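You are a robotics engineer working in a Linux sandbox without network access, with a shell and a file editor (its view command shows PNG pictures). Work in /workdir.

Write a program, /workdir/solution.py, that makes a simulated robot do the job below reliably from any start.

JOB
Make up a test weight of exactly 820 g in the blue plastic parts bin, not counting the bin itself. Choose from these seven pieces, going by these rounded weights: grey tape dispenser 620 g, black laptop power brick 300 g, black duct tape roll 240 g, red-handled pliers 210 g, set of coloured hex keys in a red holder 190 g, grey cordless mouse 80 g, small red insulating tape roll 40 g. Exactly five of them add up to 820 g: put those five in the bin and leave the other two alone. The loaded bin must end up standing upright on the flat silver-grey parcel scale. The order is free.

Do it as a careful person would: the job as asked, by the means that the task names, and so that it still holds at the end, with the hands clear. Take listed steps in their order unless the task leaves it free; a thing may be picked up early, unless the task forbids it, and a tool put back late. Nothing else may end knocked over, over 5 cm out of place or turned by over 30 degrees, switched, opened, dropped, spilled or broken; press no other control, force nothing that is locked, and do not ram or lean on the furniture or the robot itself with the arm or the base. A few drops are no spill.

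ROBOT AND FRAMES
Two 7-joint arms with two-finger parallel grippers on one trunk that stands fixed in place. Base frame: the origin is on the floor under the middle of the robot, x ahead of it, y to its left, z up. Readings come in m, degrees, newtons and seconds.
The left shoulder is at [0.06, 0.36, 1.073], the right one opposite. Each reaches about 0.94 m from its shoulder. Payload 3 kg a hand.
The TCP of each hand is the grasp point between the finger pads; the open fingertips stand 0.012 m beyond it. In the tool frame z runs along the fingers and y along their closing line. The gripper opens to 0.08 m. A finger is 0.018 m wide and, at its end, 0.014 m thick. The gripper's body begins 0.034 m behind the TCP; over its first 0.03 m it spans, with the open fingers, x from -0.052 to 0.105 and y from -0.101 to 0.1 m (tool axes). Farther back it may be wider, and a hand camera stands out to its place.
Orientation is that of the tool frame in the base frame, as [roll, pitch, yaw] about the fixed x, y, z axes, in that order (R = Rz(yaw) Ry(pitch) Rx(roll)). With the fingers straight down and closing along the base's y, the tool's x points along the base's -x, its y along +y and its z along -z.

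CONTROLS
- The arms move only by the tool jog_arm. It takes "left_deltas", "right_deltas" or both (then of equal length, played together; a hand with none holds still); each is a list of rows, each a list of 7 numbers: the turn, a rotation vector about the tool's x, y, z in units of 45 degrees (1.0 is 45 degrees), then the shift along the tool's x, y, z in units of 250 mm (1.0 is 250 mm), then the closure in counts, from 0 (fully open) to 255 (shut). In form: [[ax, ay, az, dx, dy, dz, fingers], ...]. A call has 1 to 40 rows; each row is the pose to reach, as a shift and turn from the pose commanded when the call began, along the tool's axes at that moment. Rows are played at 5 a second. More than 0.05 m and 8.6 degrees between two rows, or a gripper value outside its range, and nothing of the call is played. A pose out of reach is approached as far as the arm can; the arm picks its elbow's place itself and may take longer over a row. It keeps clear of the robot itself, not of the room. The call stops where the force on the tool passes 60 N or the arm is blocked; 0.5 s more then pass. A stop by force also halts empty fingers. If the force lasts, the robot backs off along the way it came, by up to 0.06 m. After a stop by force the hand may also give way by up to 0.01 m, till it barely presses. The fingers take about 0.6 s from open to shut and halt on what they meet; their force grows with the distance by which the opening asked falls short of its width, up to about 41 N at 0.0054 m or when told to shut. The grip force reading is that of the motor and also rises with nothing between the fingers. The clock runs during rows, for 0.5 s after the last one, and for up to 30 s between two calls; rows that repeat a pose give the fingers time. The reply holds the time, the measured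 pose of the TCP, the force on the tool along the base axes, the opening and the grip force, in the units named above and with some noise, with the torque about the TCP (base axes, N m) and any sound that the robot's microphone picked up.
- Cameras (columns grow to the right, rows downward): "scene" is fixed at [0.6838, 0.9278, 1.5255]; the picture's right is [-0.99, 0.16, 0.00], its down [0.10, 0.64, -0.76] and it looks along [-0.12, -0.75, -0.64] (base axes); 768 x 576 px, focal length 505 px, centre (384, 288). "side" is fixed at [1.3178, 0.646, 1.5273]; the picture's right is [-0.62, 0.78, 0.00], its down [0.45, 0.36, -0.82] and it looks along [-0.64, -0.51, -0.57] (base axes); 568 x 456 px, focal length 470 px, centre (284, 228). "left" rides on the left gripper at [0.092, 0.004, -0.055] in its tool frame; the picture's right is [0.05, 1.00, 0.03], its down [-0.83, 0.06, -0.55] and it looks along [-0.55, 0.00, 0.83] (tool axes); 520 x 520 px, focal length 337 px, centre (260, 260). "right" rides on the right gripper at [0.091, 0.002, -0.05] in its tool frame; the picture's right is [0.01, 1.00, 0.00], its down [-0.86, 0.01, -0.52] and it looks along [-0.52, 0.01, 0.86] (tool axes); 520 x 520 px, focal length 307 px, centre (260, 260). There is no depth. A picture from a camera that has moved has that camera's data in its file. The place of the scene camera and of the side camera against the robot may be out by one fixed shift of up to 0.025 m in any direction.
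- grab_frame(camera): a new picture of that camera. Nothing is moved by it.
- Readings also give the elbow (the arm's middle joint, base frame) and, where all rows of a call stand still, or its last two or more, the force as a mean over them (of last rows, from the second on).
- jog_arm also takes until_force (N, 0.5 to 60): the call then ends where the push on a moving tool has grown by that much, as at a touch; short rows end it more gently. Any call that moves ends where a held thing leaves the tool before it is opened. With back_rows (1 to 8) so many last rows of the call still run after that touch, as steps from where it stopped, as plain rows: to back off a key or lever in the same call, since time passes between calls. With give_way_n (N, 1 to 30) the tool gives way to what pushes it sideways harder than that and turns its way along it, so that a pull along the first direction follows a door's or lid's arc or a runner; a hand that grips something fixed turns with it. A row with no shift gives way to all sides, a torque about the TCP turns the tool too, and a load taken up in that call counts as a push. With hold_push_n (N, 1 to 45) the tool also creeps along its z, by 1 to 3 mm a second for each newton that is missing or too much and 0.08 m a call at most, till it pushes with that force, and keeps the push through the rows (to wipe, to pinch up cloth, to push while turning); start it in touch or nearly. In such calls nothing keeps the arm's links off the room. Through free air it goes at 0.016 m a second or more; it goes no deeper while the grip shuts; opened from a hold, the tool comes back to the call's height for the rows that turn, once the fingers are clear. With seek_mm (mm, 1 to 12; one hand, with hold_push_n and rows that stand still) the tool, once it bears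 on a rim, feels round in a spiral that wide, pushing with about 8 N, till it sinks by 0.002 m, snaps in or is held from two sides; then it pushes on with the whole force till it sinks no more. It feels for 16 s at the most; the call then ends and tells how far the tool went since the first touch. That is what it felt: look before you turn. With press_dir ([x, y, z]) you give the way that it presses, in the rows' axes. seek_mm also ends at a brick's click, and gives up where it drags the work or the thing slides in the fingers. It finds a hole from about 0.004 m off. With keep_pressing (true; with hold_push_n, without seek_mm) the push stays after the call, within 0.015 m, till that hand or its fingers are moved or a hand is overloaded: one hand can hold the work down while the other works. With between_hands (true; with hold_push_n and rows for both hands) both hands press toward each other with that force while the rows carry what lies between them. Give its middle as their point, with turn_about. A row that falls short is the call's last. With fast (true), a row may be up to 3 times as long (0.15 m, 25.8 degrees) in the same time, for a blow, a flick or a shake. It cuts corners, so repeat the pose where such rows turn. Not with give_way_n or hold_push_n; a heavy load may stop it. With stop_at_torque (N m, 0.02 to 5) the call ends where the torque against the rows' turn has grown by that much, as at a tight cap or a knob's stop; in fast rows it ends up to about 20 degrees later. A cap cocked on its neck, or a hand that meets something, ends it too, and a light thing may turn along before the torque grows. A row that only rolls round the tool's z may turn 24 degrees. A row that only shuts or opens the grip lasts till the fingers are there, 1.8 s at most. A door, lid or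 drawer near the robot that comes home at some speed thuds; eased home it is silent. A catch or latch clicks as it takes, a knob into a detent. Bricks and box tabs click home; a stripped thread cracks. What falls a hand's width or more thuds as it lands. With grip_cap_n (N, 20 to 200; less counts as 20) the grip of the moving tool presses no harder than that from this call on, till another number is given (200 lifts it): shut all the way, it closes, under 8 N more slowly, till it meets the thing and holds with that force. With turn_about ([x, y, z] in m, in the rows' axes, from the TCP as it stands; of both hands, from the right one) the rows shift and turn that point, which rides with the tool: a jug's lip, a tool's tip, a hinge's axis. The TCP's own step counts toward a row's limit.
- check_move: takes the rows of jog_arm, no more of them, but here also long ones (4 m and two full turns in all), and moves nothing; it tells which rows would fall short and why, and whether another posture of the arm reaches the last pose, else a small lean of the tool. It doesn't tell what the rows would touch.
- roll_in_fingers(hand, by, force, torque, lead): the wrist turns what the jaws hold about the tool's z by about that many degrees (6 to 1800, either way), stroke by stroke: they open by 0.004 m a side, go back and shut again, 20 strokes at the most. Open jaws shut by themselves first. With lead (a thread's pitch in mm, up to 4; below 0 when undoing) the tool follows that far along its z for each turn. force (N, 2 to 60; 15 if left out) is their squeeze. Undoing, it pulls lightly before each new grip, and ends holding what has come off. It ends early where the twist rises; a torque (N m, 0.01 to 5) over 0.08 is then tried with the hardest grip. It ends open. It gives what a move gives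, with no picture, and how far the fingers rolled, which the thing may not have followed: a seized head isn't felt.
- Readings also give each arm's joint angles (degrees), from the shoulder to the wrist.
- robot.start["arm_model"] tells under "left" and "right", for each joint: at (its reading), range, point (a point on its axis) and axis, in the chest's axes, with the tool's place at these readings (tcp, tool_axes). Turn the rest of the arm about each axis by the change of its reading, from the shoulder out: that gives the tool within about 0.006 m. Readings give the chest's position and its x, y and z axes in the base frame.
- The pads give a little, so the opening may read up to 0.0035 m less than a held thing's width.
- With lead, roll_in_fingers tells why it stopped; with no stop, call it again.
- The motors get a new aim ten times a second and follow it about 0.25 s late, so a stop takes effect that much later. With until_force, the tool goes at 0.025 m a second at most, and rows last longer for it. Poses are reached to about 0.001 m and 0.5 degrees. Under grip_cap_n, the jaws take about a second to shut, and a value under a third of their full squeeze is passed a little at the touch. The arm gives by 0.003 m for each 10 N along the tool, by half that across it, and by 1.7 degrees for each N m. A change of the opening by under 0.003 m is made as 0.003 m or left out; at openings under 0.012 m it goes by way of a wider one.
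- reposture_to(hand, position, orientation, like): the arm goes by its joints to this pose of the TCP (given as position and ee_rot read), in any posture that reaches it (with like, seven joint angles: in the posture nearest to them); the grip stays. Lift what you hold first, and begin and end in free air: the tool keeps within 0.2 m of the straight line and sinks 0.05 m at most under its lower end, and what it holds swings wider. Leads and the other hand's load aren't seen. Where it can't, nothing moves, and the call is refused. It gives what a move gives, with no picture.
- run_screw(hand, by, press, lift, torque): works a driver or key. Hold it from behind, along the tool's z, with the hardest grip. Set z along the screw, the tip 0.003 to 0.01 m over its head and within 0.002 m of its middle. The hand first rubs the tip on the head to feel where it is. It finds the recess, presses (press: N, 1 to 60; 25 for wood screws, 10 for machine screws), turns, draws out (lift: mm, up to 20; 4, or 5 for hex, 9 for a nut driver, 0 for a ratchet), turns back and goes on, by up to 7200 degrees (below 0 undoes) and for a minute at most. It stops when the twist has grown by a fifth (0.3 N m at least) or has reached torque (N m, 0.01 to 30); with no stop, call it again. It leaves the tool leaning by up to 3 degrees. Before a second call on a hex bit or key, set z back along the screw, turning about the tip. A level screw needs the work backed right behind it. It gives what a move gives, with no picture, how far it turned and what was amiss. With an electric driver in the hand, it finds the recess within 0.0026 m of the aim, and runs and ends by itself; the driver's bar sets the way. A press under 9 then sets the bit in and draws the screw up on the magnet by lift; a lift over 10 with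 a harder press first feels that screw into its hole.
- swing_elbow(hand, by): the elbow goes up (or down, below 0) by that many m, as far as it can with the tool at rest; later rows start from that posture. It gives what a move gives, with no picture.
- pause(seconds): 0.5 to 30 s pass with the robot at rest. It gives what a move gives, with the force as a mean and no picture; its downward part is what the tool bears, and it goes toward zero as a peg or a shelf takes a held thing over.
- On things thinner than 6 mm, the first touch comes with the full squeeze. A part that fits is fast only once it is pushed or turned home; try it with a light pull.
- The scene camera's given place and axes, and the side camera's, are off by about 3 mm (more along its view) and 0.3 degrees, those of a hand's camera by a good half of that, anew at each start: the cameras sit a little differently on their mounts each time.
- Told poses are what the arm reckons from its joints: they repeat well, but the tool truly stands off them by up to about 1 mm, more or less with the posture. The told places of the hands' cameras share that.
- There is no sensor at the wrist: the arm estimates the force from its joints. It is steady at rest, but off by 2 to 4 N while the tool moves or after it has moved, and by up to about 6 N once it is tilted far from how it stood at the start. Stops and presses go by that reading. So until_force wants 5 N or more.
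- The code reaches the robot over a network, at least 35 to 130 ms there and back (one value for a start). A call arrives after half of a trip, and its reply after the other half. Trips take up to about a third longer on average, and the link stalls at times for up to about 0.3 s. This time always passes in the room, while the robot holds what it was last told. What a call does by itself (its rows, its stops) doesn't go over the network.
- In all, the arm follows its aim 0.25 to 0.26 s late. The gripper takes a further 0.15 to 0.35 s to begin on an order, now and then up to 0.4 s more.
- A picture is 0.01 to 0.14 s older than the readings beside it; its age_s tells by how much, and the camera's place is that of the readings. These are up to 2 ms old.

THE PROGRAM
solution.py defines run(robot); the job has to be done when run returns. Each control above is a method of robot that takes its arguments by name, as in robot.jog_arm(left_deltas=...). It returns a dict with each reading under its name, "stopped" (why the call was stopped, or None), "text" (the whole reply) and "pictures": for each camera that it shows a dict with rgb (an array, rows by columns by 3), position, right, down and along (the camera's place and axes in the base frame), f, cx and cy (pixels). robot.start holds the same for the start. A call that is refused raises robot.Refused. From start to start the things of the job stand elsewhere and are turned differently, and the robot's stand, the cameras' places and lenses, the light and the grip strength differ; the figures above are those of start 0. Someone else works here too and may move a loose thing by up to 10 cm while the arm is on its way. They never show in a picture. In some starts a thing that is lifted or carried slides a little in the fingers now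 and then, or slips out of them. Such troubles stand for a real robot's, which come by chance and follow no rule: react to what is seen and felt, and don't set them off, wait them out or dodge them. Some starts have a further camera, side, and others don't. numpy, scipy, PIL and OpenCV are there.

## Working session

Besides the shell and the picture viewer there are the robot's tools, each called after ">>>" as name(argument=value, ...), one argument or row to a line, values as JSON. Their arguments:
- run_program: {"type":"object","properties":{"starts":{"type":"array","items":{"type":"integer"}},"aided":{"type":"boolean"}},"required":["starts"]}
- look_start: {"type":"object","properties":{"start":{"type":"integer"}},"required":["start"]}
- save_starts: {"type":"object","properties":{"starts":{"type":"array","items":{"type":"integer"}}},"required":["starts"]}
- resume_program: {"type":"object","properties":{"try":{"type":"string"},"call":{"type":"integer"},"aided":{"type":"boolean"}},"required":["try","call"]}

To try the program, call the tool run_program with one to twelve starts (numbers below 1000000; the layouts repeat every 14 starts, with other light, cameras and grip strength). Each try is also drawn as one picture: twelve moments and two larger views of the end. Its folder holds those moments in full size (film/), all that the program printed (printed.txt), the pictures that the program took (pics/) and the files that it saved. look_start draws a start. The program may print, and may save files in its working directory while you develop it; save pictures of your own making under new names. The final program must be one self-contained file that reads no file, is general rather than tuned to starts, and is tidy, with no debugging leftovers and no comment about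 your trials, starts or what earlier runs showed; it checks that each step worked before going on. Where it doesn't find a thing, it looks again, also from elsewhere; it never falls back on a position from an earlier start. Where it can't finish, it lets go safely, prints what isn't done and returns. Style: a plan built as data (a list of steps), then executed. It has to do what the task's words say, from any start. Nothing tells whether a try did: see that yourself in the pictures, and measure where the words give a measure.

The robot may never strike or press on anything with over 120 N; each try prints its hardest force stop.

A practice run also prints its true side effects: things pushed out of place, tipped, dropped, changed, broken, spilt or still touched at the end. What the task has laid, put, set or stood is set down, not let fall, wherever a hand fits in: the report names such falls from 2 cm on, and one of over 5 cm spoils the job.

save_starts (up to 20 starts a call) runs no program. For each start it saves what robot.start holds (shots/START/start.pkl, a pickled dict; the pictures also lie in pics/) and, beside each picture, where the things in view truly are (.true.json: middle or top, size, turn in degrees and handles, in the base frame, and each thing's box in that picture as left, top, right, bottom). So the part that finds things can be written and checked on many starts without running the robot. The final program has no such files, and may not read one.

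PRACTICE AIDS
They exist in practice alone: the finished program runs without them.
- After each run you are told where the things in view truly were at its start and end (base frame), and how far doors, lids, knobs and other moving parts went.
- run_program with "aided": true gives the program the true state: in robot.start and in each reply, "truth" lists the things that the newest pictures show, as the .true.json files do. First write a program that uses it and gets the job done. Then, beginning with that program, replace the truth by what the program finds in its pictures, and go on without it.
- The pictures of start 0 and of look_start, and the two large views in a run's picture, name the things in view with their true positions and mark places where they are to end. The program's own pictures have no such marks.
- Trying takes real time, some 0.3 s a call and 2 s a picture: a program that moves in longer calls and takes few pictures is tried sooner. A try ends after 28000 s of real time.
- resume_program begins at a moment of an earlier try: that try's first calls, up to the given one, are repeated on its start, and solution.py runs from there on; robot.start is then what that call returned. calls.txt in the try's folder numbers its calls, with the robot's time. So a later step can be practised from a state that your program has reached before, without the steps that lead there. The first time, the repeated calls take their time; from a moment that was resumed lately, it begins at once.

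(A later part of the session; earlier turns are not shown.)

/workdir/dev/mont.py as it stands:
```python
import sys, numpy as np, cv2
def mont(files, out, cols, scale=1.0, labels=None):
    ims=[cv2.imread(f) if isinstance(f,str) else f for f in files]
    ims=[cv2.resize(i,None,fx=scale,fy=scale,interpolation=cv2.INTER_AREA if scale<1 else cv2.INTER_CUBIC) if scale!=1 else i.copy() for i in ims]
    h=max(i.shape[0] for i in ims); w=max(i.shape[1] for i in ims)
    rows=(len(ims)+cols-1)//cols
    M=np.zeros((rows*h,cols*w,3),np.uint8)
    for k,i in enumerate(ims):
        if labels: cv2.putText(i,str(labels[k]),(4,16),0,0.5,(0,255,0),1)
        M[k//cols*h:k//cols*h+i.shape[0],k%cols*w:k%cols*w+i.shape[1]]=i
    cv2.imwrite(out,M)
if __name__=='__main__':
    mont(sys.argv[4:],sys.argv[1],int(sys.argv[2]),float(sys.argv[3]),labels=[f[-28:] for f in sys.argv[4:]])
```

View /workdir/view/a.png

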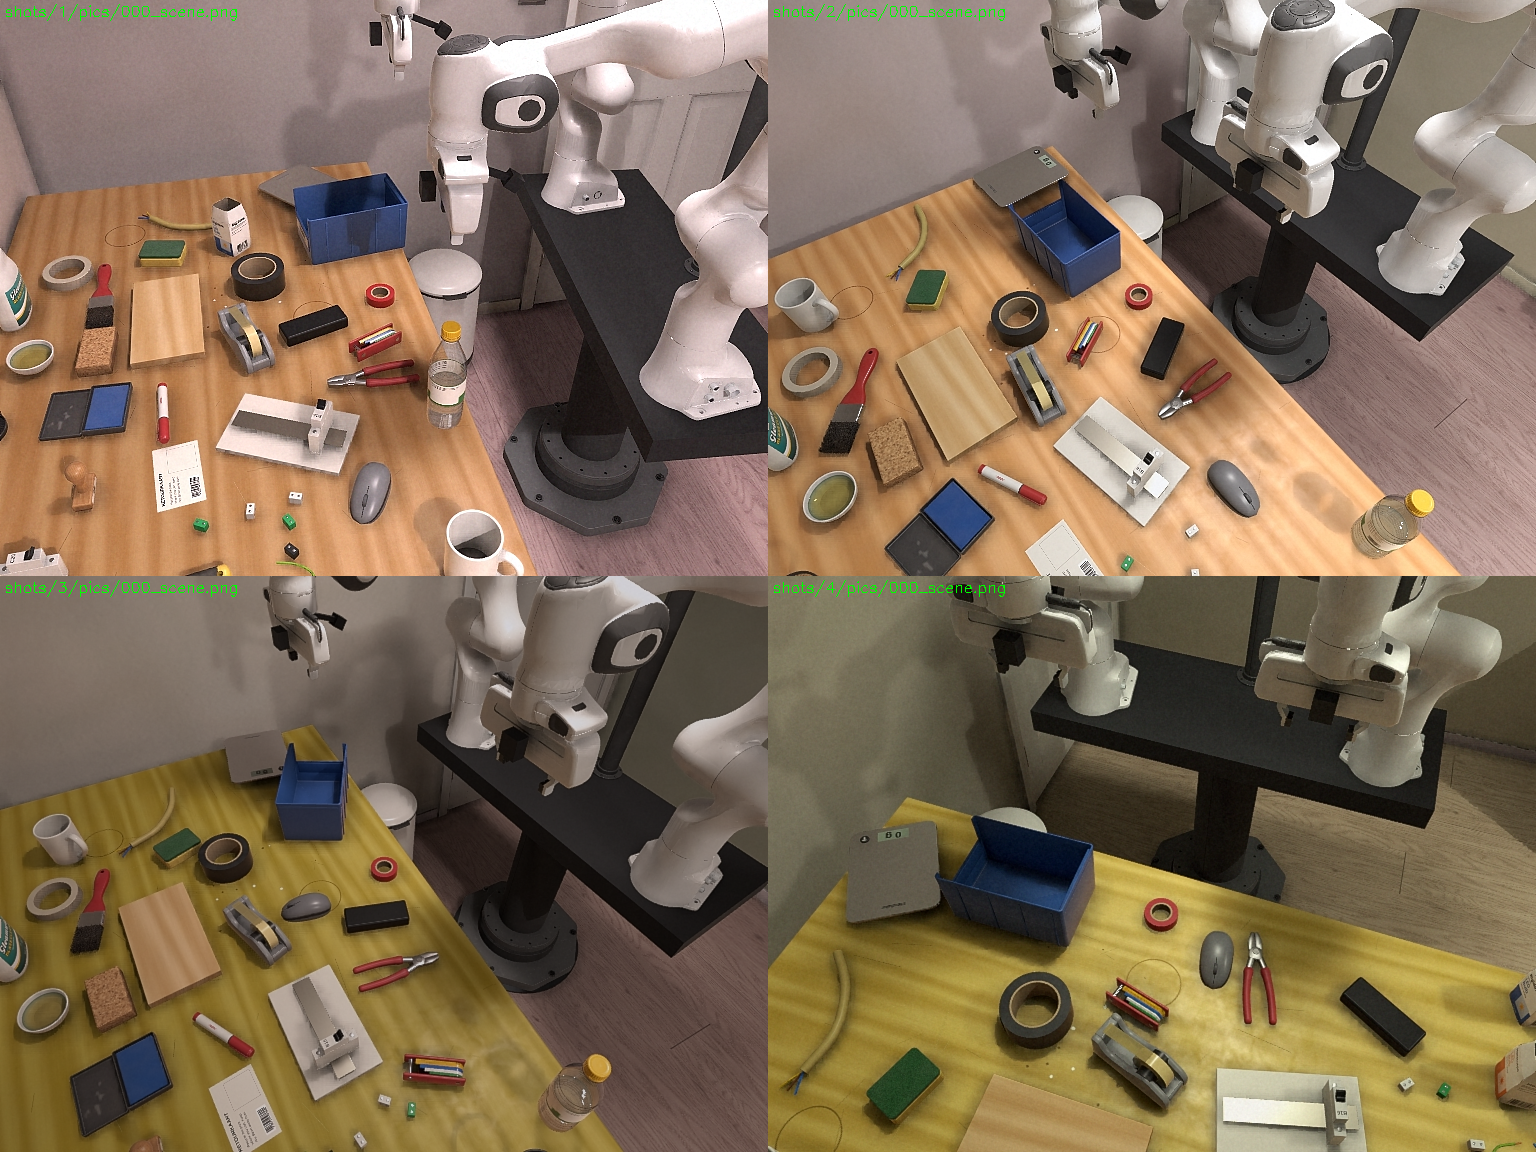

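View /workdir/view/b.png

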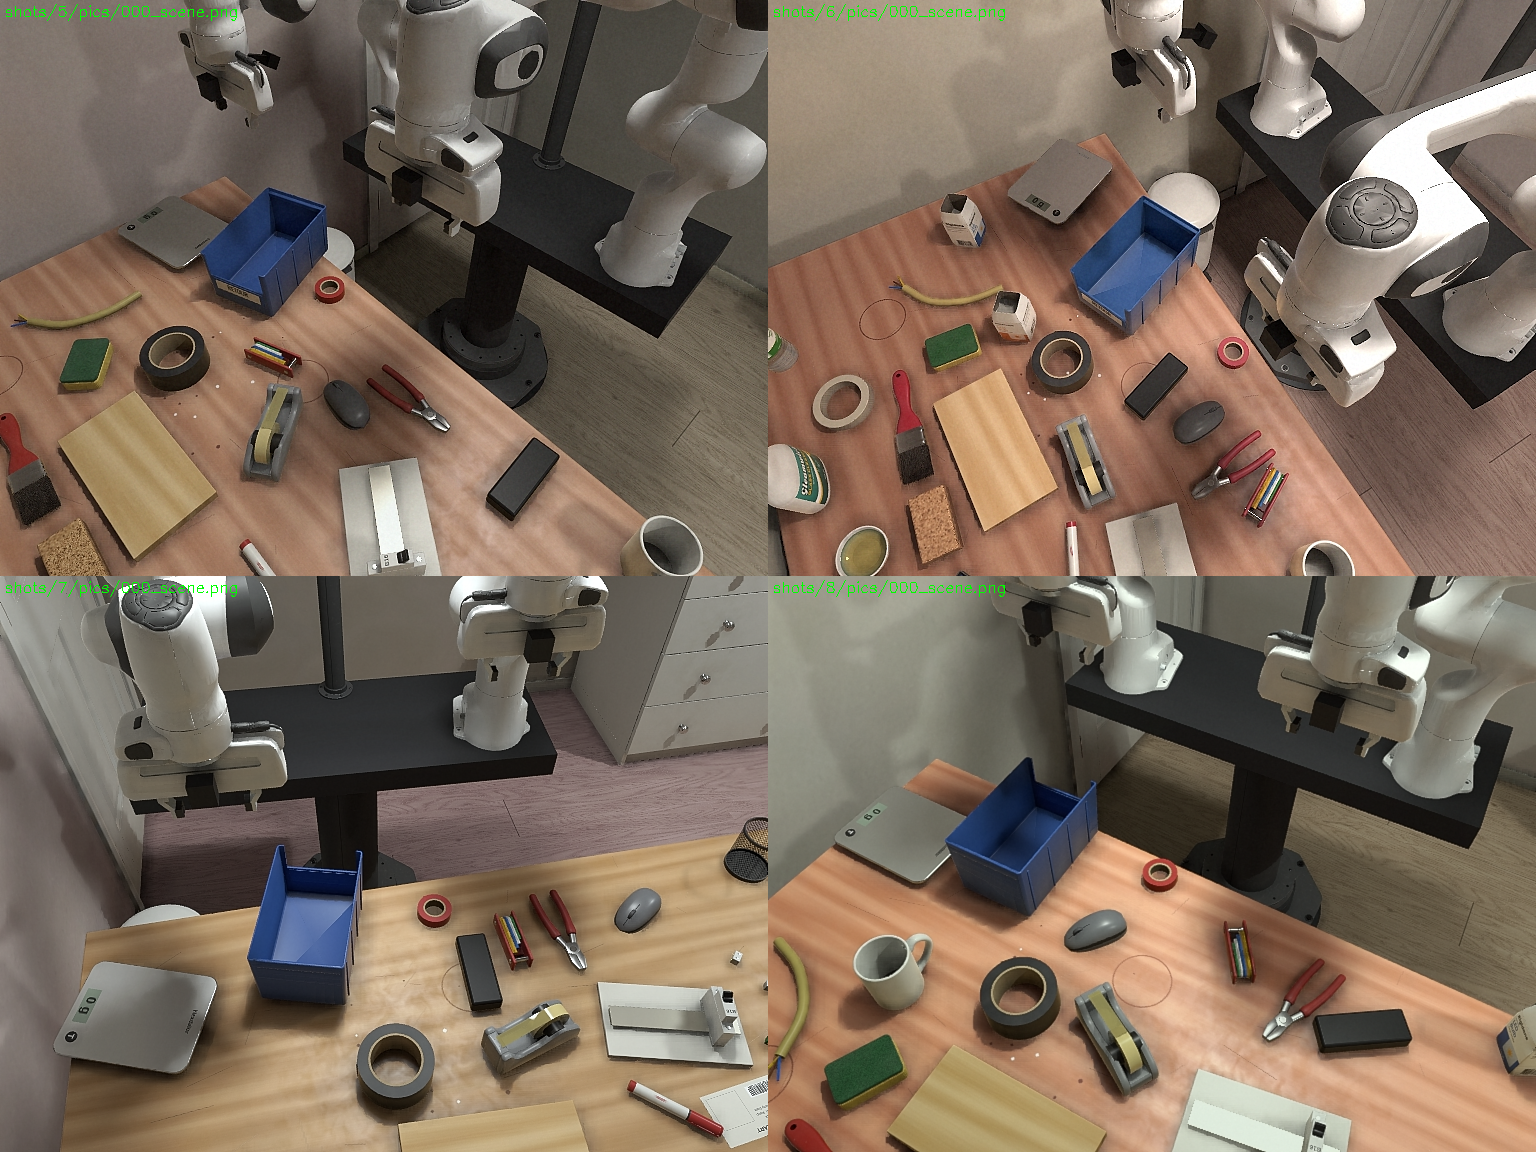

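View /workdir/view/c.png

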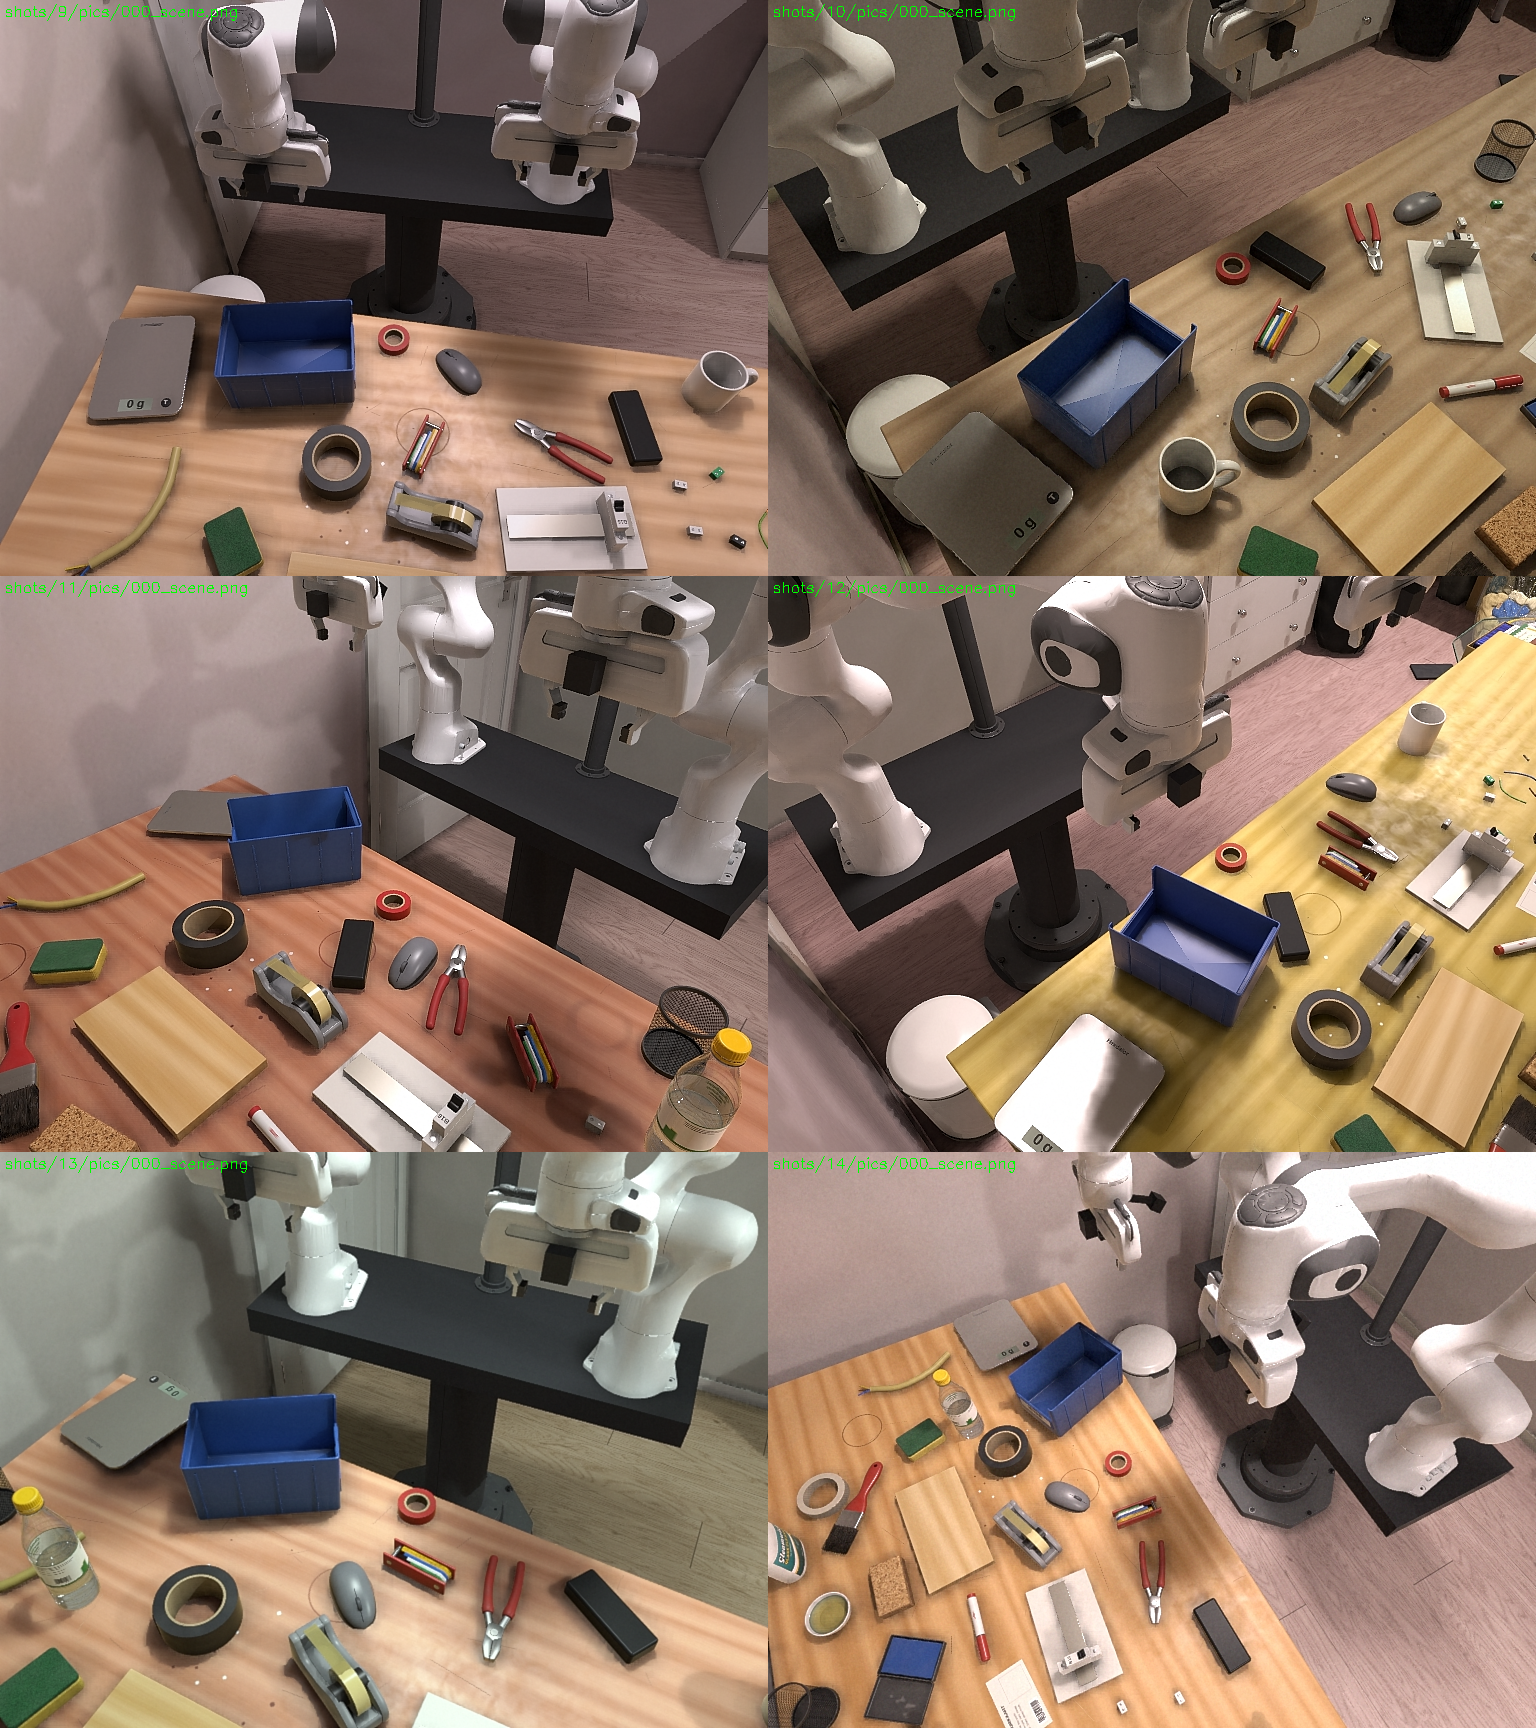

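```bash
cd /workdir; cat > dev/tr.py <<'E'
import json,glob,pickle,os
def truth(s):
    T={}
    for f in glob.glob(f'/workdir/shots/{s}/pics/*.true.json'):
        for t in json.load(open(f))['things']: T[t['name']]=t
    return T
def start(s): return pickle.load(open(f'/workdir/shots/{s}/start.pkl','rb'))
def allstarts(): return sorted(int(x) for x in os.listdir('/workdir/shots'))
E
cd dev; python3 -c "
from tr import *
for n in ['parts bin','parcel scale','laptop power brick','hex key set','pliers','cordless mouse','insulating tape']:
    print(n)
    for s in range(16):
        t=truth(s).get(n)
        if t: print(' ',s,t['centre'],t['size'],t['yaw'],t['foot_top_z'],t.get('handles','') if s<2 else '')
print(set(k for s in range(20) for k in truth(s)))
for s in range(20):
    S=start(s); print(s,S['left_position'],S['right_position'],[(c,p['rgb'].shape[:2],p['f']) for c,p in S['pictures'].items() if c!='scene'])
"
```

```text
parts bin
  0 [0.704, -0.151, 0.846] [0.15, 0.235, 0.125] 113.0 [0.784, 0.909] [[0.809, -0.106, 0.848]]
  1 [0.673, -0.136, 0.849] [0.15, 0.235, 0.125] 104.0 [0.786, 0.911] [[0.785, -0.109, 0.851]]
  2 [0.708, -0.162, 0.837] [0.15, 0.235, 0.125] 2.0 [0.775, 0.9] 
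  3 [0.639, -0.278, 0.833] [0.15, 0.235, 0.125] -34.0 [0.771, 0.896] 
  4 [0.708, -0.223, 0.846] [0.15, 0.235, 0.125] 2.0 [0.783, 0.908] 
  5 [0.654, -0.197, 0.834] [0.15, 0.235, 0.125] 107.0 [0.772, 0.897] 
  6 [0.644, -0.085, 0.833] [0.15, 0.235, 0.125] 113.0 [0.771, 0.896] 
  7 [0.634, -0.11, 0.838] [0.15, 0.235, 0.125] -104.0 [0.775, 0.9] 
  8 [0.675, -0.214, 0.833] [0.15, 0.235, 0.125] -89.0 [0.77, 0.895] 
  9 [0.7, -0.162, 0.834] [0.15, 0.235, 0.125] -169.0 [0.772, 0.897] 
  10 [0.673, -0.229, 0.852] [0.15, 0.235, 0.125] -168.0 [0.79, 0.915] 
  11 [0.702, -0.141, 0.852] [0.15, 0.235, 0.125] 60.0 [0.789, 0.914] 
  12 [0.68, -0.063, 0.843] [0.15, 0.235, 0.125] -70.0 [0.78, 0.905] 
  13 [0.639, -0.143, 0.838] [0.15, 0.235, 0.125] -151.0 [0.776, 0.901] 
  14 [0.703, -0.151, 0.846] [0.15, 0.235, 0.125] 113.0 [0.784, 0.909] 
  15 [0.673, -0.136, 0.849] [0.15, 0.235, 0.125] 104.0 [0.786, 0.911] 
parcel scale
  0 [0.827, -0.428, 0.793] [0.17, 0.22, 0.018] -172.0 [0.784, 0.802] 
  1 [0.775, -0.369, 0.795] [0.17, 0.22, 0.018] -136.0 [0.786, 0.804] 
  2 [0.663, -0.484, 0.784] [0.17, 0.22, 0.018] -88.0 [0.775, 0.793] 
  3 [0.684, -0.561, 0.78] [0.17, 0.22, 0.018] 165.0 [0.771, 0.789] 
  4 [0.737, -0.49, 0.792] [0.17, 0.22, 0.018] -56.0 [0.783, 0.801] 
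  5 [0.734, -0.456, 0.781] [0.17, 0.22, 0.018] 8.0 [0.772, 0.79] 
  6 [0.672, -0.416, 0.78] [0.17, 0.22, 0.018] 117.0 [0.771, 0.789] 
  7 [0.737, -0.399, 0.784] [0.17, 0.22, 0.018] -17.0 [0.775, 0.793] 
  8 [0.748, -0.448, 0.779] [0.17, 0.22, 0.018] 0.0 [0.77, 0.788] 
  9 [0.733, -0.445, 0.781] [0.17, 0.22, 0.018] 102.0 [0.772, 0.79] 
  10 [0.695, -0.476, 0.799] [0.17, 0.22, 0.018] 103.0 [0.79, 0.808] 
  11 [0.739, -0.42, 0.798] [0.17, 0.22, 0.018] -139.0 [0.789, 0.807] 
  12 [0.75, -0.343, 0.789] [0.17, 0.22, 0.018] 15.0 [0.78, 0.798] 
  13 [0.607, -0.444, 0.785] [0.17, 0.22, 0.018] -104.0 [0.776, 0.794] 
  14 [0.827, -0.428, 0.793] [0.17, 0.22, 0.018] -172.0 [0.784, 0.802] 
  15 [0.775, -0.369, 0.795] [0.17, 0.22, 0.018] -136.0 [0.786, 0.804] 
laptop power brick
  0 [0.651, 0.528, 0.797] [0.135, 0.052, 0.028] 94.0 [0.784, 0.811] 
  1 [0.769, 0.183, 0.8] [0.135, 0.052, 0.028] -157.0 [0.786, 0.814] 
  2 [0.696, 0.188, 0.789] [0.135, 0.052, 0.028] -148.0 [0.775, 0.802] 
  3 [0.698, 0.102, 0.785] [0.135, 0.052, 0.028] -23.0 [0.771, 0.798] 
  4 [0.721, 0.437, 0.797] [0.135, 0.052, 0.028] -120.0 [0.783, 0.811] 
  5 [0.683, 0.465, 0.785] [0.135, 0.052, 0.028] 0.0 [0.772, 0.799] 
  6 [0.732, 0.145, 0.784] [0.135, 0.052, 0.028] -161.0 [0.771, 0.798] 
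  7 [0.735, 0.161, 0.789] [0.135, 0.052, 0.028] 179.0 [0.775, 0.803] 
  8 [0.719, 0.417, 0.784] [0.135, 0.052, 0.028] -56.0 [0.77, 0.798] 
  9 [0.73, 0.466, 0.785] [0.135, 0.052, 0.028] 12.0 [0.772, 0.799] 
  10 [0.655, 0.178, 0.804] [0.135, 0.052, 0.028] 10.0 [0.79, 0.817] 
  11 [0.785, 0.126, 0.803] [0.135, 0.052, 0.028] 41.0 [0.789, 0.817] 
  12 [0.734, 0.116, 0.794] [0.135, 0.052, 0.028] 148.0 [0.78, 0.808] 
  13 [0.675, 0.425, 0.79] [0.135, 0.052, 0.028] 53.0 [0.776, 0.803] 
  14 [0.651, 0.527, 0.797] [0.135, 0.052, 0.028] 94.0 [0.784, 0.811] 
  15 [0.769, 0.183, 0.8] [0.135, 0.052, 0.028] -157.0 [0.786, 0.814] 
hex key set
  0 [0.692, 0.223, 0.798] [0.105, 0.036, 0.028] 176.0 [0.784, 0.812] 
  1 [0.648, 0.246, 0.8] [0.105, 0.036, 0.028] 29.0 [0.786, 0.814] 
  2 [0.816, 0.076, 0.789] [0.105, 0.036, 0.028] 31.0 [0.775, 0.803] 
  3 [0.785, 0.425, 0.785] [0.105, 0.036, 0.028] -38.0 [0.771, 0.799] 
  4 [0.839, 0.051, 0.797] [0.105, 0.036, 0.028] -104.0 [0.783, 0.811] 
  5 [0.807, -0.01, 0.786] [0.105, 0.036, 0.028] 107.0 [0.772, 0.8] 
  6 [0.666, 0.413, 0.785] [0.105, 0.036, 0.028] 26.0 [0.771, 0.799] 
  7 [0.682, 0.235, 0.789] [0.105, 0.036, 0.028] 4.0 [0.775, 0.803] 
  8 [0.682, 0.201, 0.784] [0.105, 0.036, 0.028] -146.0 [0.77, 0.798] 
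  9 [0.819, 0.099, 0.786] [0.105, 0.036, 0.028] 162.0 [0.772, 0.8] 
  10 [0.75, 0.057, 0.804] [0.105, 0.036, 0.028] 112.0 [0.79, 0.818] 
  11 [0.73, 0.434, 0.803] [0.105, 0.036, 0.028] -124.0 [0.789, 0.817] 
  12 [0.718, 0.307, 0.794] [0.105, 0.036, 0.028] 10.0 [0.78, 0.808] 
  13 [0.705, 0.15, 0.79] [0.105, 0.036, 0.028] -99.0 [0.776, 0.804] 
  14 [0.692, 0.223, 0.798] [0.105, 0.036, 0.028] 176.0 [0.784, 0.812] 
  15 [0.648, 0.246, 0.8] [0.105, 0.036, 0.028] 29.0 [0.786, 0.814] 
pliers
  0 [0.731, 0.37, 0.791] [0.173, 0.04, 0.016] 67.0 [0.782, 0.801] [[0.708, 0.336, 0.791]]
  1 [0.662, 0.326, 0.794] [0.173, 0.04, 0.016] 8.0 [0.785, 0.803] [[0.621, 0.328, 0.793]]
  2 [0.709, 0.292, 0.783] [0.173, 0.04, 0.016] 3.0 [0.773, 0.792] 
  3 [0.728, 0.232, 0.779] [0.173, 0.04, 0.016] 165.0 [0.769, 0.788] 
  4 [0.716, 0.234, 0.791] [0.173, 0.04, 0.016] -162.0 [0.782, 0.8] 
  5 [0.705, 0.237, 0.779] [0.173, 0.04, 0.016] 90.0 [0.77, 0.789] 
  6 [0.692, 0.337, 0.778] [0.173, 0.04, 0.016] 4.0 [0.769, 0.788] 
  7 [0.669, 0.321, 0.783] [0.173, 0.04, 0.016] 7.0 [0.774, 0.792] 
  8 [0.713, 0.314, 0.778] [0.173, 0.04, 0.016] -16.0 [0.769, 0.787] 
  9 [0.775, 0.34, 0.779] [0.173, 0.04, 0.016] -113.0 [0.77, 0.789] 
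  10 [0.7, 0.339, 0.798] [0.173, 0.04, 0.016] -37.0 [0.788, 0.807] 
  11 [0.713, 0.286, 0.797] [0.173, 0.04, 0.016] -147.0 [0.788, 0.806] 
  12 [0.682, 0.383, 0.788] [0.173, 0.04, 0.016] 7.0 [0.779, 0.797] 
  13 [0.721, 0.272, 0.784] [0.173, 0.04, 0.016] 8.0 [0.774, 0.793] 
  14 [0.731, 0.37, 0.791] [0.173, 0.04, 0.016] 67.0 [0.782, 0.801] 
  15 [0.662, 0.326, 0.794] [0.173, 0.04, 0.016] 8.0 [0.785, 0.803] 
cordless mouse
  0 [0.82, 0.118, 0.802] [0.059, 0.112, 0.036] 42.0 [0.784, 0.819] 
  1 [0.686, 0.59, 0.804] [0.059, 0.112, 0.036] -20.0 [0.786, 0.822] 
  2 [0.773, 0.486, 0.793] [0.059, 0.112, 0.036] 2.0 [0.775, 0.811] 
  3 [0.812, -0.005, 0.789] [0.059, 0.112, 0.036] -108.0 [0.771, 0.807] 
  4 [0.708, 0.15, 0.801] [0.059, 0.112, 0.036] -80.0 [0.783, 0.819] 
  5 [0.78, 0.157, 0.79] [0.059, 0.112, 0.036] 170.0 [0.772, 0.808] 
  6 [0.695, 0.243, 0.789] [0.059, 0.112, 0.036] 93.0 [0.771, 0.807] 
  7 [0.648, 0.48, 0.793] [0.059, 0.112, 0.036] -144.0 [0.775, 0.811] 
  8 [0.759, -0.025, 0.788] [0.059, 0.112, 0.036] -126.0 [0.77, 0.806] 
  9 [0.655, 0.148, 0.79] [0.059, 0.112, 0.036] 133.0 [0.772, 0.808] 
  10 [0.716, 0.482, 0.808] [0.059, 0.112, 0.036] -7.0 [0.79, 0.826] 
  11 [0.727, 0.203, 0.807] [0.059, 0.112, 0.036] -75.0 [0.789, 0.825] 
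  12 [0.575, 0.497, 0.798] [0.059, 0.112, 0.036] 115.0 [0.78, 0.816] 
  13 [0.785, 0.08, 0.794] [0.059, 0.112, 0.036] -47.0 [0.776, 0.812] 
  14 [0.82, 0.117, 0.802] [0.059, 0.112, 0.036] 42.0 [0.784, 0.819] 
  15 [0.686, 0.59, 0.804] [0.059, 0.112, 0.036] -20.0 [0.786, 0.822] 
insulating tape
  0 [0.681, 0.091, 0.793] [0.062, 0.062, 0.019] -102.0 [0.784, 0.803] 
  1 [0.624, 0.095, 0.796] [0.062, 0.062, 0.019] 70.0 [0.786, 0.805] 
  2 [0.654, 0.047, 0.784] [0.062, 0.062, 0.019] -31.0 [0.775, 0.794] 
  3 [0.61, -0.004, 0.78] [0.062, 0.062, 0.019] 82.0 [0.771, 0.79] 
  4 [0.656, 0.029, 0.793] [0.062, 0.062, 0.019] 19.0 [0.783, 0.802] 
  5 [0.614, -0.061, 0.781] [0.062, 0.062, 0.019] 72.0 [0.772, 0.791] 
  6 [0.563, 0.161, 0.78] [0.062, 0.062, 0.019] 153.0 [0.771, 0.79] 
  7 [0.598, 0.112, 0.785] [0.062, 0.062, 0.019] -62.0 [0.775, 0.794] 
  8 [0.603, 0.012, 0.78] [0.062, 0.062, 0.019] -162.0 [0.77, 0.789] 
  9 [0.606, 0.018, 0.781] [0.062, 0.062, 0.019] 66.0 [0.772, 0.791] 
  10 [0.607, 0.089, 0.799] [0.062, 0.062, 0.019] 93.0 [0.79, 0.809] 
  11 [0.653, 0.081, 0.799] [0.062, 0.062, 0.019] -86.0 [0.789, 0.808] 
  12 [0.555, 0.152, 0.79] [0.062, 0.062, 0.019] 49.0 [0.78, 0.799] 
  13 [0.596, 0.104, 0.785] [0.062, 0.062, 0.019] -110.0 [0.776, 0.795] 
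  14 [0.681, 0.09, 0.793] [0.062, 0.062, 0.019] -102.0 [0.784, 0.803] 
  15 [0.624, 0.095, 0.796] [0.062, 0.062, 0.019] 70.0 [0.786, 0.805] 
{'lid', 'pliers', 'cordless mouse', 'hex key set', 'parcel scale', 'parts bin', 'duct tape', 'insulating tape', 'sixteen amp breaker lever', 'mug', 'laptop power brick', 'pen pot', 'sixteen amp breaker', 'water bottle', 'parcel scale tare button'}
0 [0.4406, 0.2989, 1.1847] [0.4843, -0.1746, 1.1657] [('right', (520, 520), 307.0), ('left', (520, 520), 337.3), ('side', (456, 568), 469.8)]
1 [0.5321, 0.3338, 1.1388] [0.572, -0.1103, 1.2252] [('right', (520, 520), 344.5), ('left', (520, 520), 321.4), ('side', (456, 568), 589.6)]
2 [0.5496, 0.2428, 1.1646] [0.6027, -0.1911, 1.1358] [('right', (520, 520), 359.5), ('left', (520, 520), 377.9), ('side', (456, 568), 576.7)]
3 [0.493, 0.2203, 1.1666] [0.6069, -0.3333, 1.1374] [('right', (520, 520), 329.9), ('left', (520, 520), 359.6), ('side', (456, 568), 626.4)]
4 [0.5015, 0.2132, 1.1717] [0.5942, -0.1973, 1.226] [('right', (520, 520), 374.1), ('left', (520, 520), 331.2), ('side', (456, 568), 515.4)]
5 [0.6362, 0.1913, 1.1515] [0.6176, -0.2784, 1.1092] [('right', (520, 520), 341.6), ('left', (520, 520), 363.4), ('side', (456, 568), 520.6)]
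6 [0.6161, 0.2903, 1.1522] [0.5821, -0.1387, 1.2131] [('right', (520, 520), 372.5), ('left', (520, 520), 341.8), ('side', (456, 568), 500.0)]
7 [0.4775, 0.2432, 1.1983] [0.641, -0.2126, 1.1427] [('right', (520, 520), 308.3), ('left', (520, 520), 365.8), ('side', (456, 568), 385.2)]
8 [0.5408, 0.2244, 1.1381] [0.5574, -0.189, 1.1509] [('right', (520, 520), 341.6), ('left', (520, 520), 298.7), ('side', (456, 568), 519.5)]
9 [0.5156, 0.2481, 1.1587] [0.5636, -0.1927, 1.1116] [('right', (520, 520), 363.7), ('left', (520, 520), 329.1), ('side', (456, 568), 569.2)]
10 [0.5007, 0.1932, 1.1303] [0.5812, -0.2218, 1.2236] [('right', (520, 520), 301.4), ('left', (520, 520), 310.4), ('side', (456, 568), 422.9)]
11 [0.5987, 0.3502, 1.2176] [0.5363, -0.188, 1.1849] [('right', (520, 520), 302.2), ('left', (520, 520), 322.3), ('side', (456, 568), 473.1)]
12 [0.5718, 0.3999, 1.1972] [0.6419, -0.1049, 1.1751] [('right', (520, 520), 322.3), ('left', (520, 520), 309.5), ('side', (456, 568), 473.2)]
13 [0.5159, 0.2465, 1.1707] [0.5468, -0.1533, 1.2094] [('right', (520, 520), 331.6), ('left', (520, 520), 334.2), ('side', (456, 568), 400.7)]
14 [0.5207, 0.2456, 1.2274] [0.5709, -0.1267, 1.2069] [('right', (520, 520), 353.8), ('left', (520, 520), 300.3), ('side', (456, 568), 435.2)]
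15 [0.5683, 0.347, 1.2285] [0.5399, -0.1773, 1.1313] [('right', (520, 520), 356.1), ('left', (520, 520), 313.6), ('side', (456, 568), 626.4)]
16 [0.5675, 0.2232, 1.1165] [0.5812, -0.2076, 1.1466] [('right', (520, 520), 312.6), ('left', (520, 520), 356.6), ('side', (456, 568), 503.0)]
17 [0.6637, 0.1657, 1.2054] [0.4829, -0.251, 1.1442] [('right', (520, 520), 306.8), ('left', (520, 520), 300.1), ('side', (456, 568), 506.2)]
18 [0.5331, 0.2558, 1.1208] [0.4683, -0.2413, 1.1251] [('right', (520, 520), 335.2), ('left', (520, 520), 303.0), ('side', (456, 568), 520.9)]
19 [0.5656, 0.2968, 1.2012] [0.646, -0.2602, 1.1127] [('right', (520, 520), 373.4), ('left', (520, 520), 374.8), ('side', (456, 568), 500.4)]
```

```bash
cd /workdir; python3 dev/mont.py view/a.png 4 0.9 shots/{1,3,6,8,11,12}/pics/000_{right,left}.png
```

```text
(no output)
```

View /workdir/view/a.png

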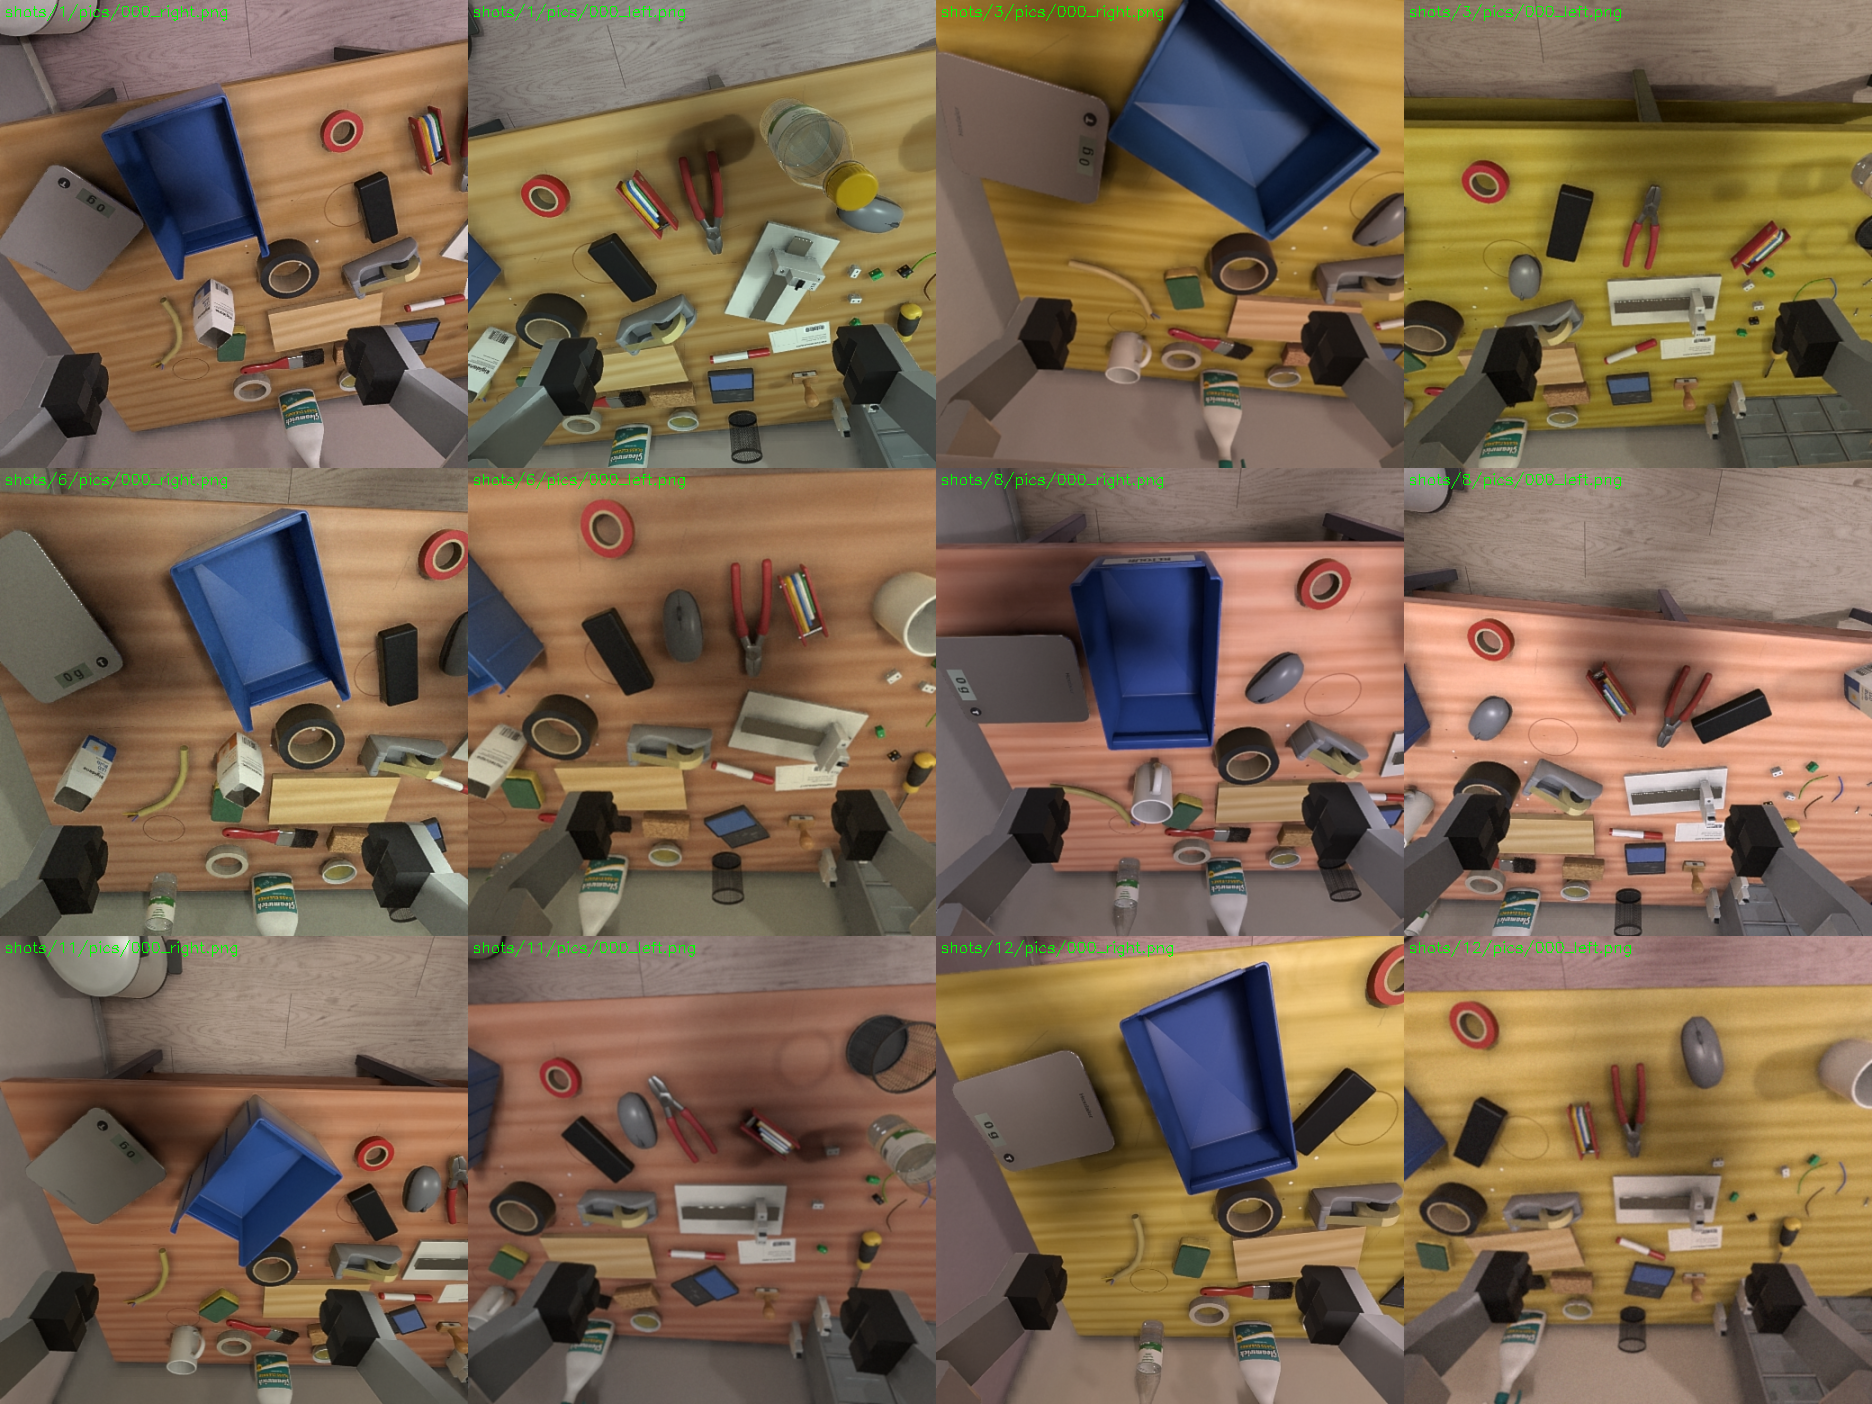

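```bash
cd /workdir; cat > dev/lib0.py <<'E'
import numpy as np, pickle, os, time
from scipy.spatial.transform import Rotation as Rot
DOWN=np.diag([-1.0,1.0,-1.0])
def rz(a): return Rot.from_euler('z',a,degrees=True).as_matrix()
def ry(a): return Rot.from_euler('y',a,degrees=True).as_matrix()
def rx(a): return Rot.from_euler('x',a,degrees=True).as_matrix()
class Bot:
    def __init__(s,robot):
        s.r=robot; s.last=robot.start; s.cmd={}; s.grip={'left':0,'right':0}; s.pics=[]; s.T={}
        for h in ('left','right'):
            s.cmd[h]=s.pose(h)
            s.grip[h]=255 if s.last[h+'_grasp_force']>10 else int(round(255*(1-s.last[h+'_finger_gap']/0.08)))
        s.note(s.last)
    def note(s,r):
        s.last=r
        t=r.get('truth')
        if t:
            for x in (t['things'] if isinstance(t,dict) else t): s.T[x['name']]=x
    def pose(s,h):
        return np.array(s.last[h+'_position']),Rot.from_euler('xyz',s.last[h+'_ee_rot'],degrees=True).as_matrix()
    def rows(s,h,way,step=0.04,turn=8.0,grip=None):
        p0,R0=s.cmd[h]; g=s.grip[h] if grip is None else grip
        out=[]; pa,Ra=p0,R0
        for p,R in way:
            p=np.array(p,float); rv=Rot.from_matrix(Ra.T@R).as_rotvec()
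            n=max(1,int(np.ceil(max(np.linalg.norm(p-pa)/step,np.degrees(np.linalg.norm(rv))/turn))))
            for k in range(1,n+1): out.append((pa+(p-pa)*k/n,Ra@Rot.from_rotvec(rv*k/n).as_matrix(),g))
            pa,Ra=p,R
        return out
    def enc(s,h,P):
        p0,R0=s.cmd[h]
        return [[*map(float,Rot.from_matrix(R0.T@R).as_rotvec(degrees=True)/45),*map(float,R0.T@(p-p0)/0.25),int(g)] for p,R,g in P]
    def move(s,h,p,R=None,step=0.04,turn=8.0,grip=None,hold=0,**kw):
        R=s.cmd[h][1] if R is None else R
        return s.path(h,[(p,R)],step,turn,grip,hold,**kw)
    def path(s,h,way,step=0.04,turn=8.0,grip=None,hold=0,**kw):
        P=s.rows(h,way,step,turn,grip); P+=[P[-1]]*hold
        while P:
            c,P=P[:40],P[40:]
            r=s.r.jog_arm(**{h+'_deltas':s.enc(h,c)},**kw); s.note(r); s.grip[h]=c[-1][2]
            s.cmd[h]=c[-1][:2]
            err=np.linalg.norm(s.pose(h)[0]-c[-1][0])
            if r['stopped'] or err>0.008:
                print('  stop',h,r['stopped'],'err',round(err,4)); s.cmd[h]=s.pose(h); break
        return r
    def gap(s,h,w,hold=1,**kw):
        return s.move(h,*s.cmd[h],grip=int(round(255*(1-w/0.08))),hold=hold,**kw)
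    def snap(s,cam,tag=''):
        r=s.r.grab_frame(camera=cam)
        t=r.get('truth')
        if t:
            for x in (t['things'] if isinstance(t,dict) else t): s.T[x['name']]=x
        p=dict(r['pictures'][cam]); p['tag']=tag; p['cam']=cam; p['poses']={h:s.pose(h) for h in ('left','right')}; p['truth']=dict(s.T)
        s.pics.append(p); return p
    def show(s,h,tag=''):
        L=s.last; print(tag,'t',L['t'],L[h+'_position'],L[h+'_ee_rot'],'F',L[h+'_wrist_force'],'M',L[h+'_moment'],'gap',L[h+'_finger_gap'],L[h+'_grasp_force'],'q',L[h+'_joint angles'])
    def save(s): pickle.dump(s.pics,open('pics.pkl','wb'))
E
cat > dev/e1.py <<'E'
def run(robot):
    b=Bot(robot); print(os.getcwd(), os.listdir('.')); print(robot.start.get('truth'))
    print([m for m in dir(robot) if not m.startswith('_')])
    B=b.T['parts bin']; c=np.array(B['centre'])
    t=time.time()
    r=b.move('right',[c[0]+0.02,c[1],1.10],DOWN@ry(30)); print(time.time()-t, r.keys(), r['pictures'].keys()); print(r['text'])
    t=time.time(); r=robot.grab_frame(camera='right'); print(time.time()-t, r.keys(), r['text'])
    b.snap('right','bin')
    b.move('right',[c[0]-0.03,c[1]+0.1,1.0],rz(-60)@DOWN); b.snap('right','bin')
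    b.move('right',[c[0]+0.05,c[1]+0.08,1.0],rz(-120)@DOWN); b.snap('right','bin')
    b.move('right',[c[0]-0.1,c[1]-0.05,1.0],rz(20)@DOWN); b.snap('right','bin')
    # right camera looks along +y at the left hand
    R=rz(90)@DOWN@ry(-58)
    print(robot.check_move(right_deltas=b.enc('right',[(np.array([0.5,-0.06,1.2]),R,0)])))
    print(robot.check_move(right_deltas=b.enc('right',[(np.array([0.8,0.06,0.8]),DOWN,0)])))
    b.move('right',[0.5,-0.06,1.24],R); b.show('right')
    for yaw in (0,45,90,-45,-90):
        b.move('left',[0.5,0.17 if yaw==0 else 0.14,1.10],rz(yaw)@DOWN); b.show('left'); b.snap('right','hand')
    b.move('left',[0.5,0.12,1.14],rx(-60)@rz(-90)@DOWN); b.show('left'); b.snap('right','hand')
    b.gap('left',0); b.show('left')
    b.move('left',[0.5,0.08,1.12],rz(-90)@DOWN); b.show('left'); b.snap('right','hand')
    b.snap('scene'); b.snap('side')
    b.save()
E
cat dev/lib0.py dev/e1.py > solution.py
```

```text
(no output)
```

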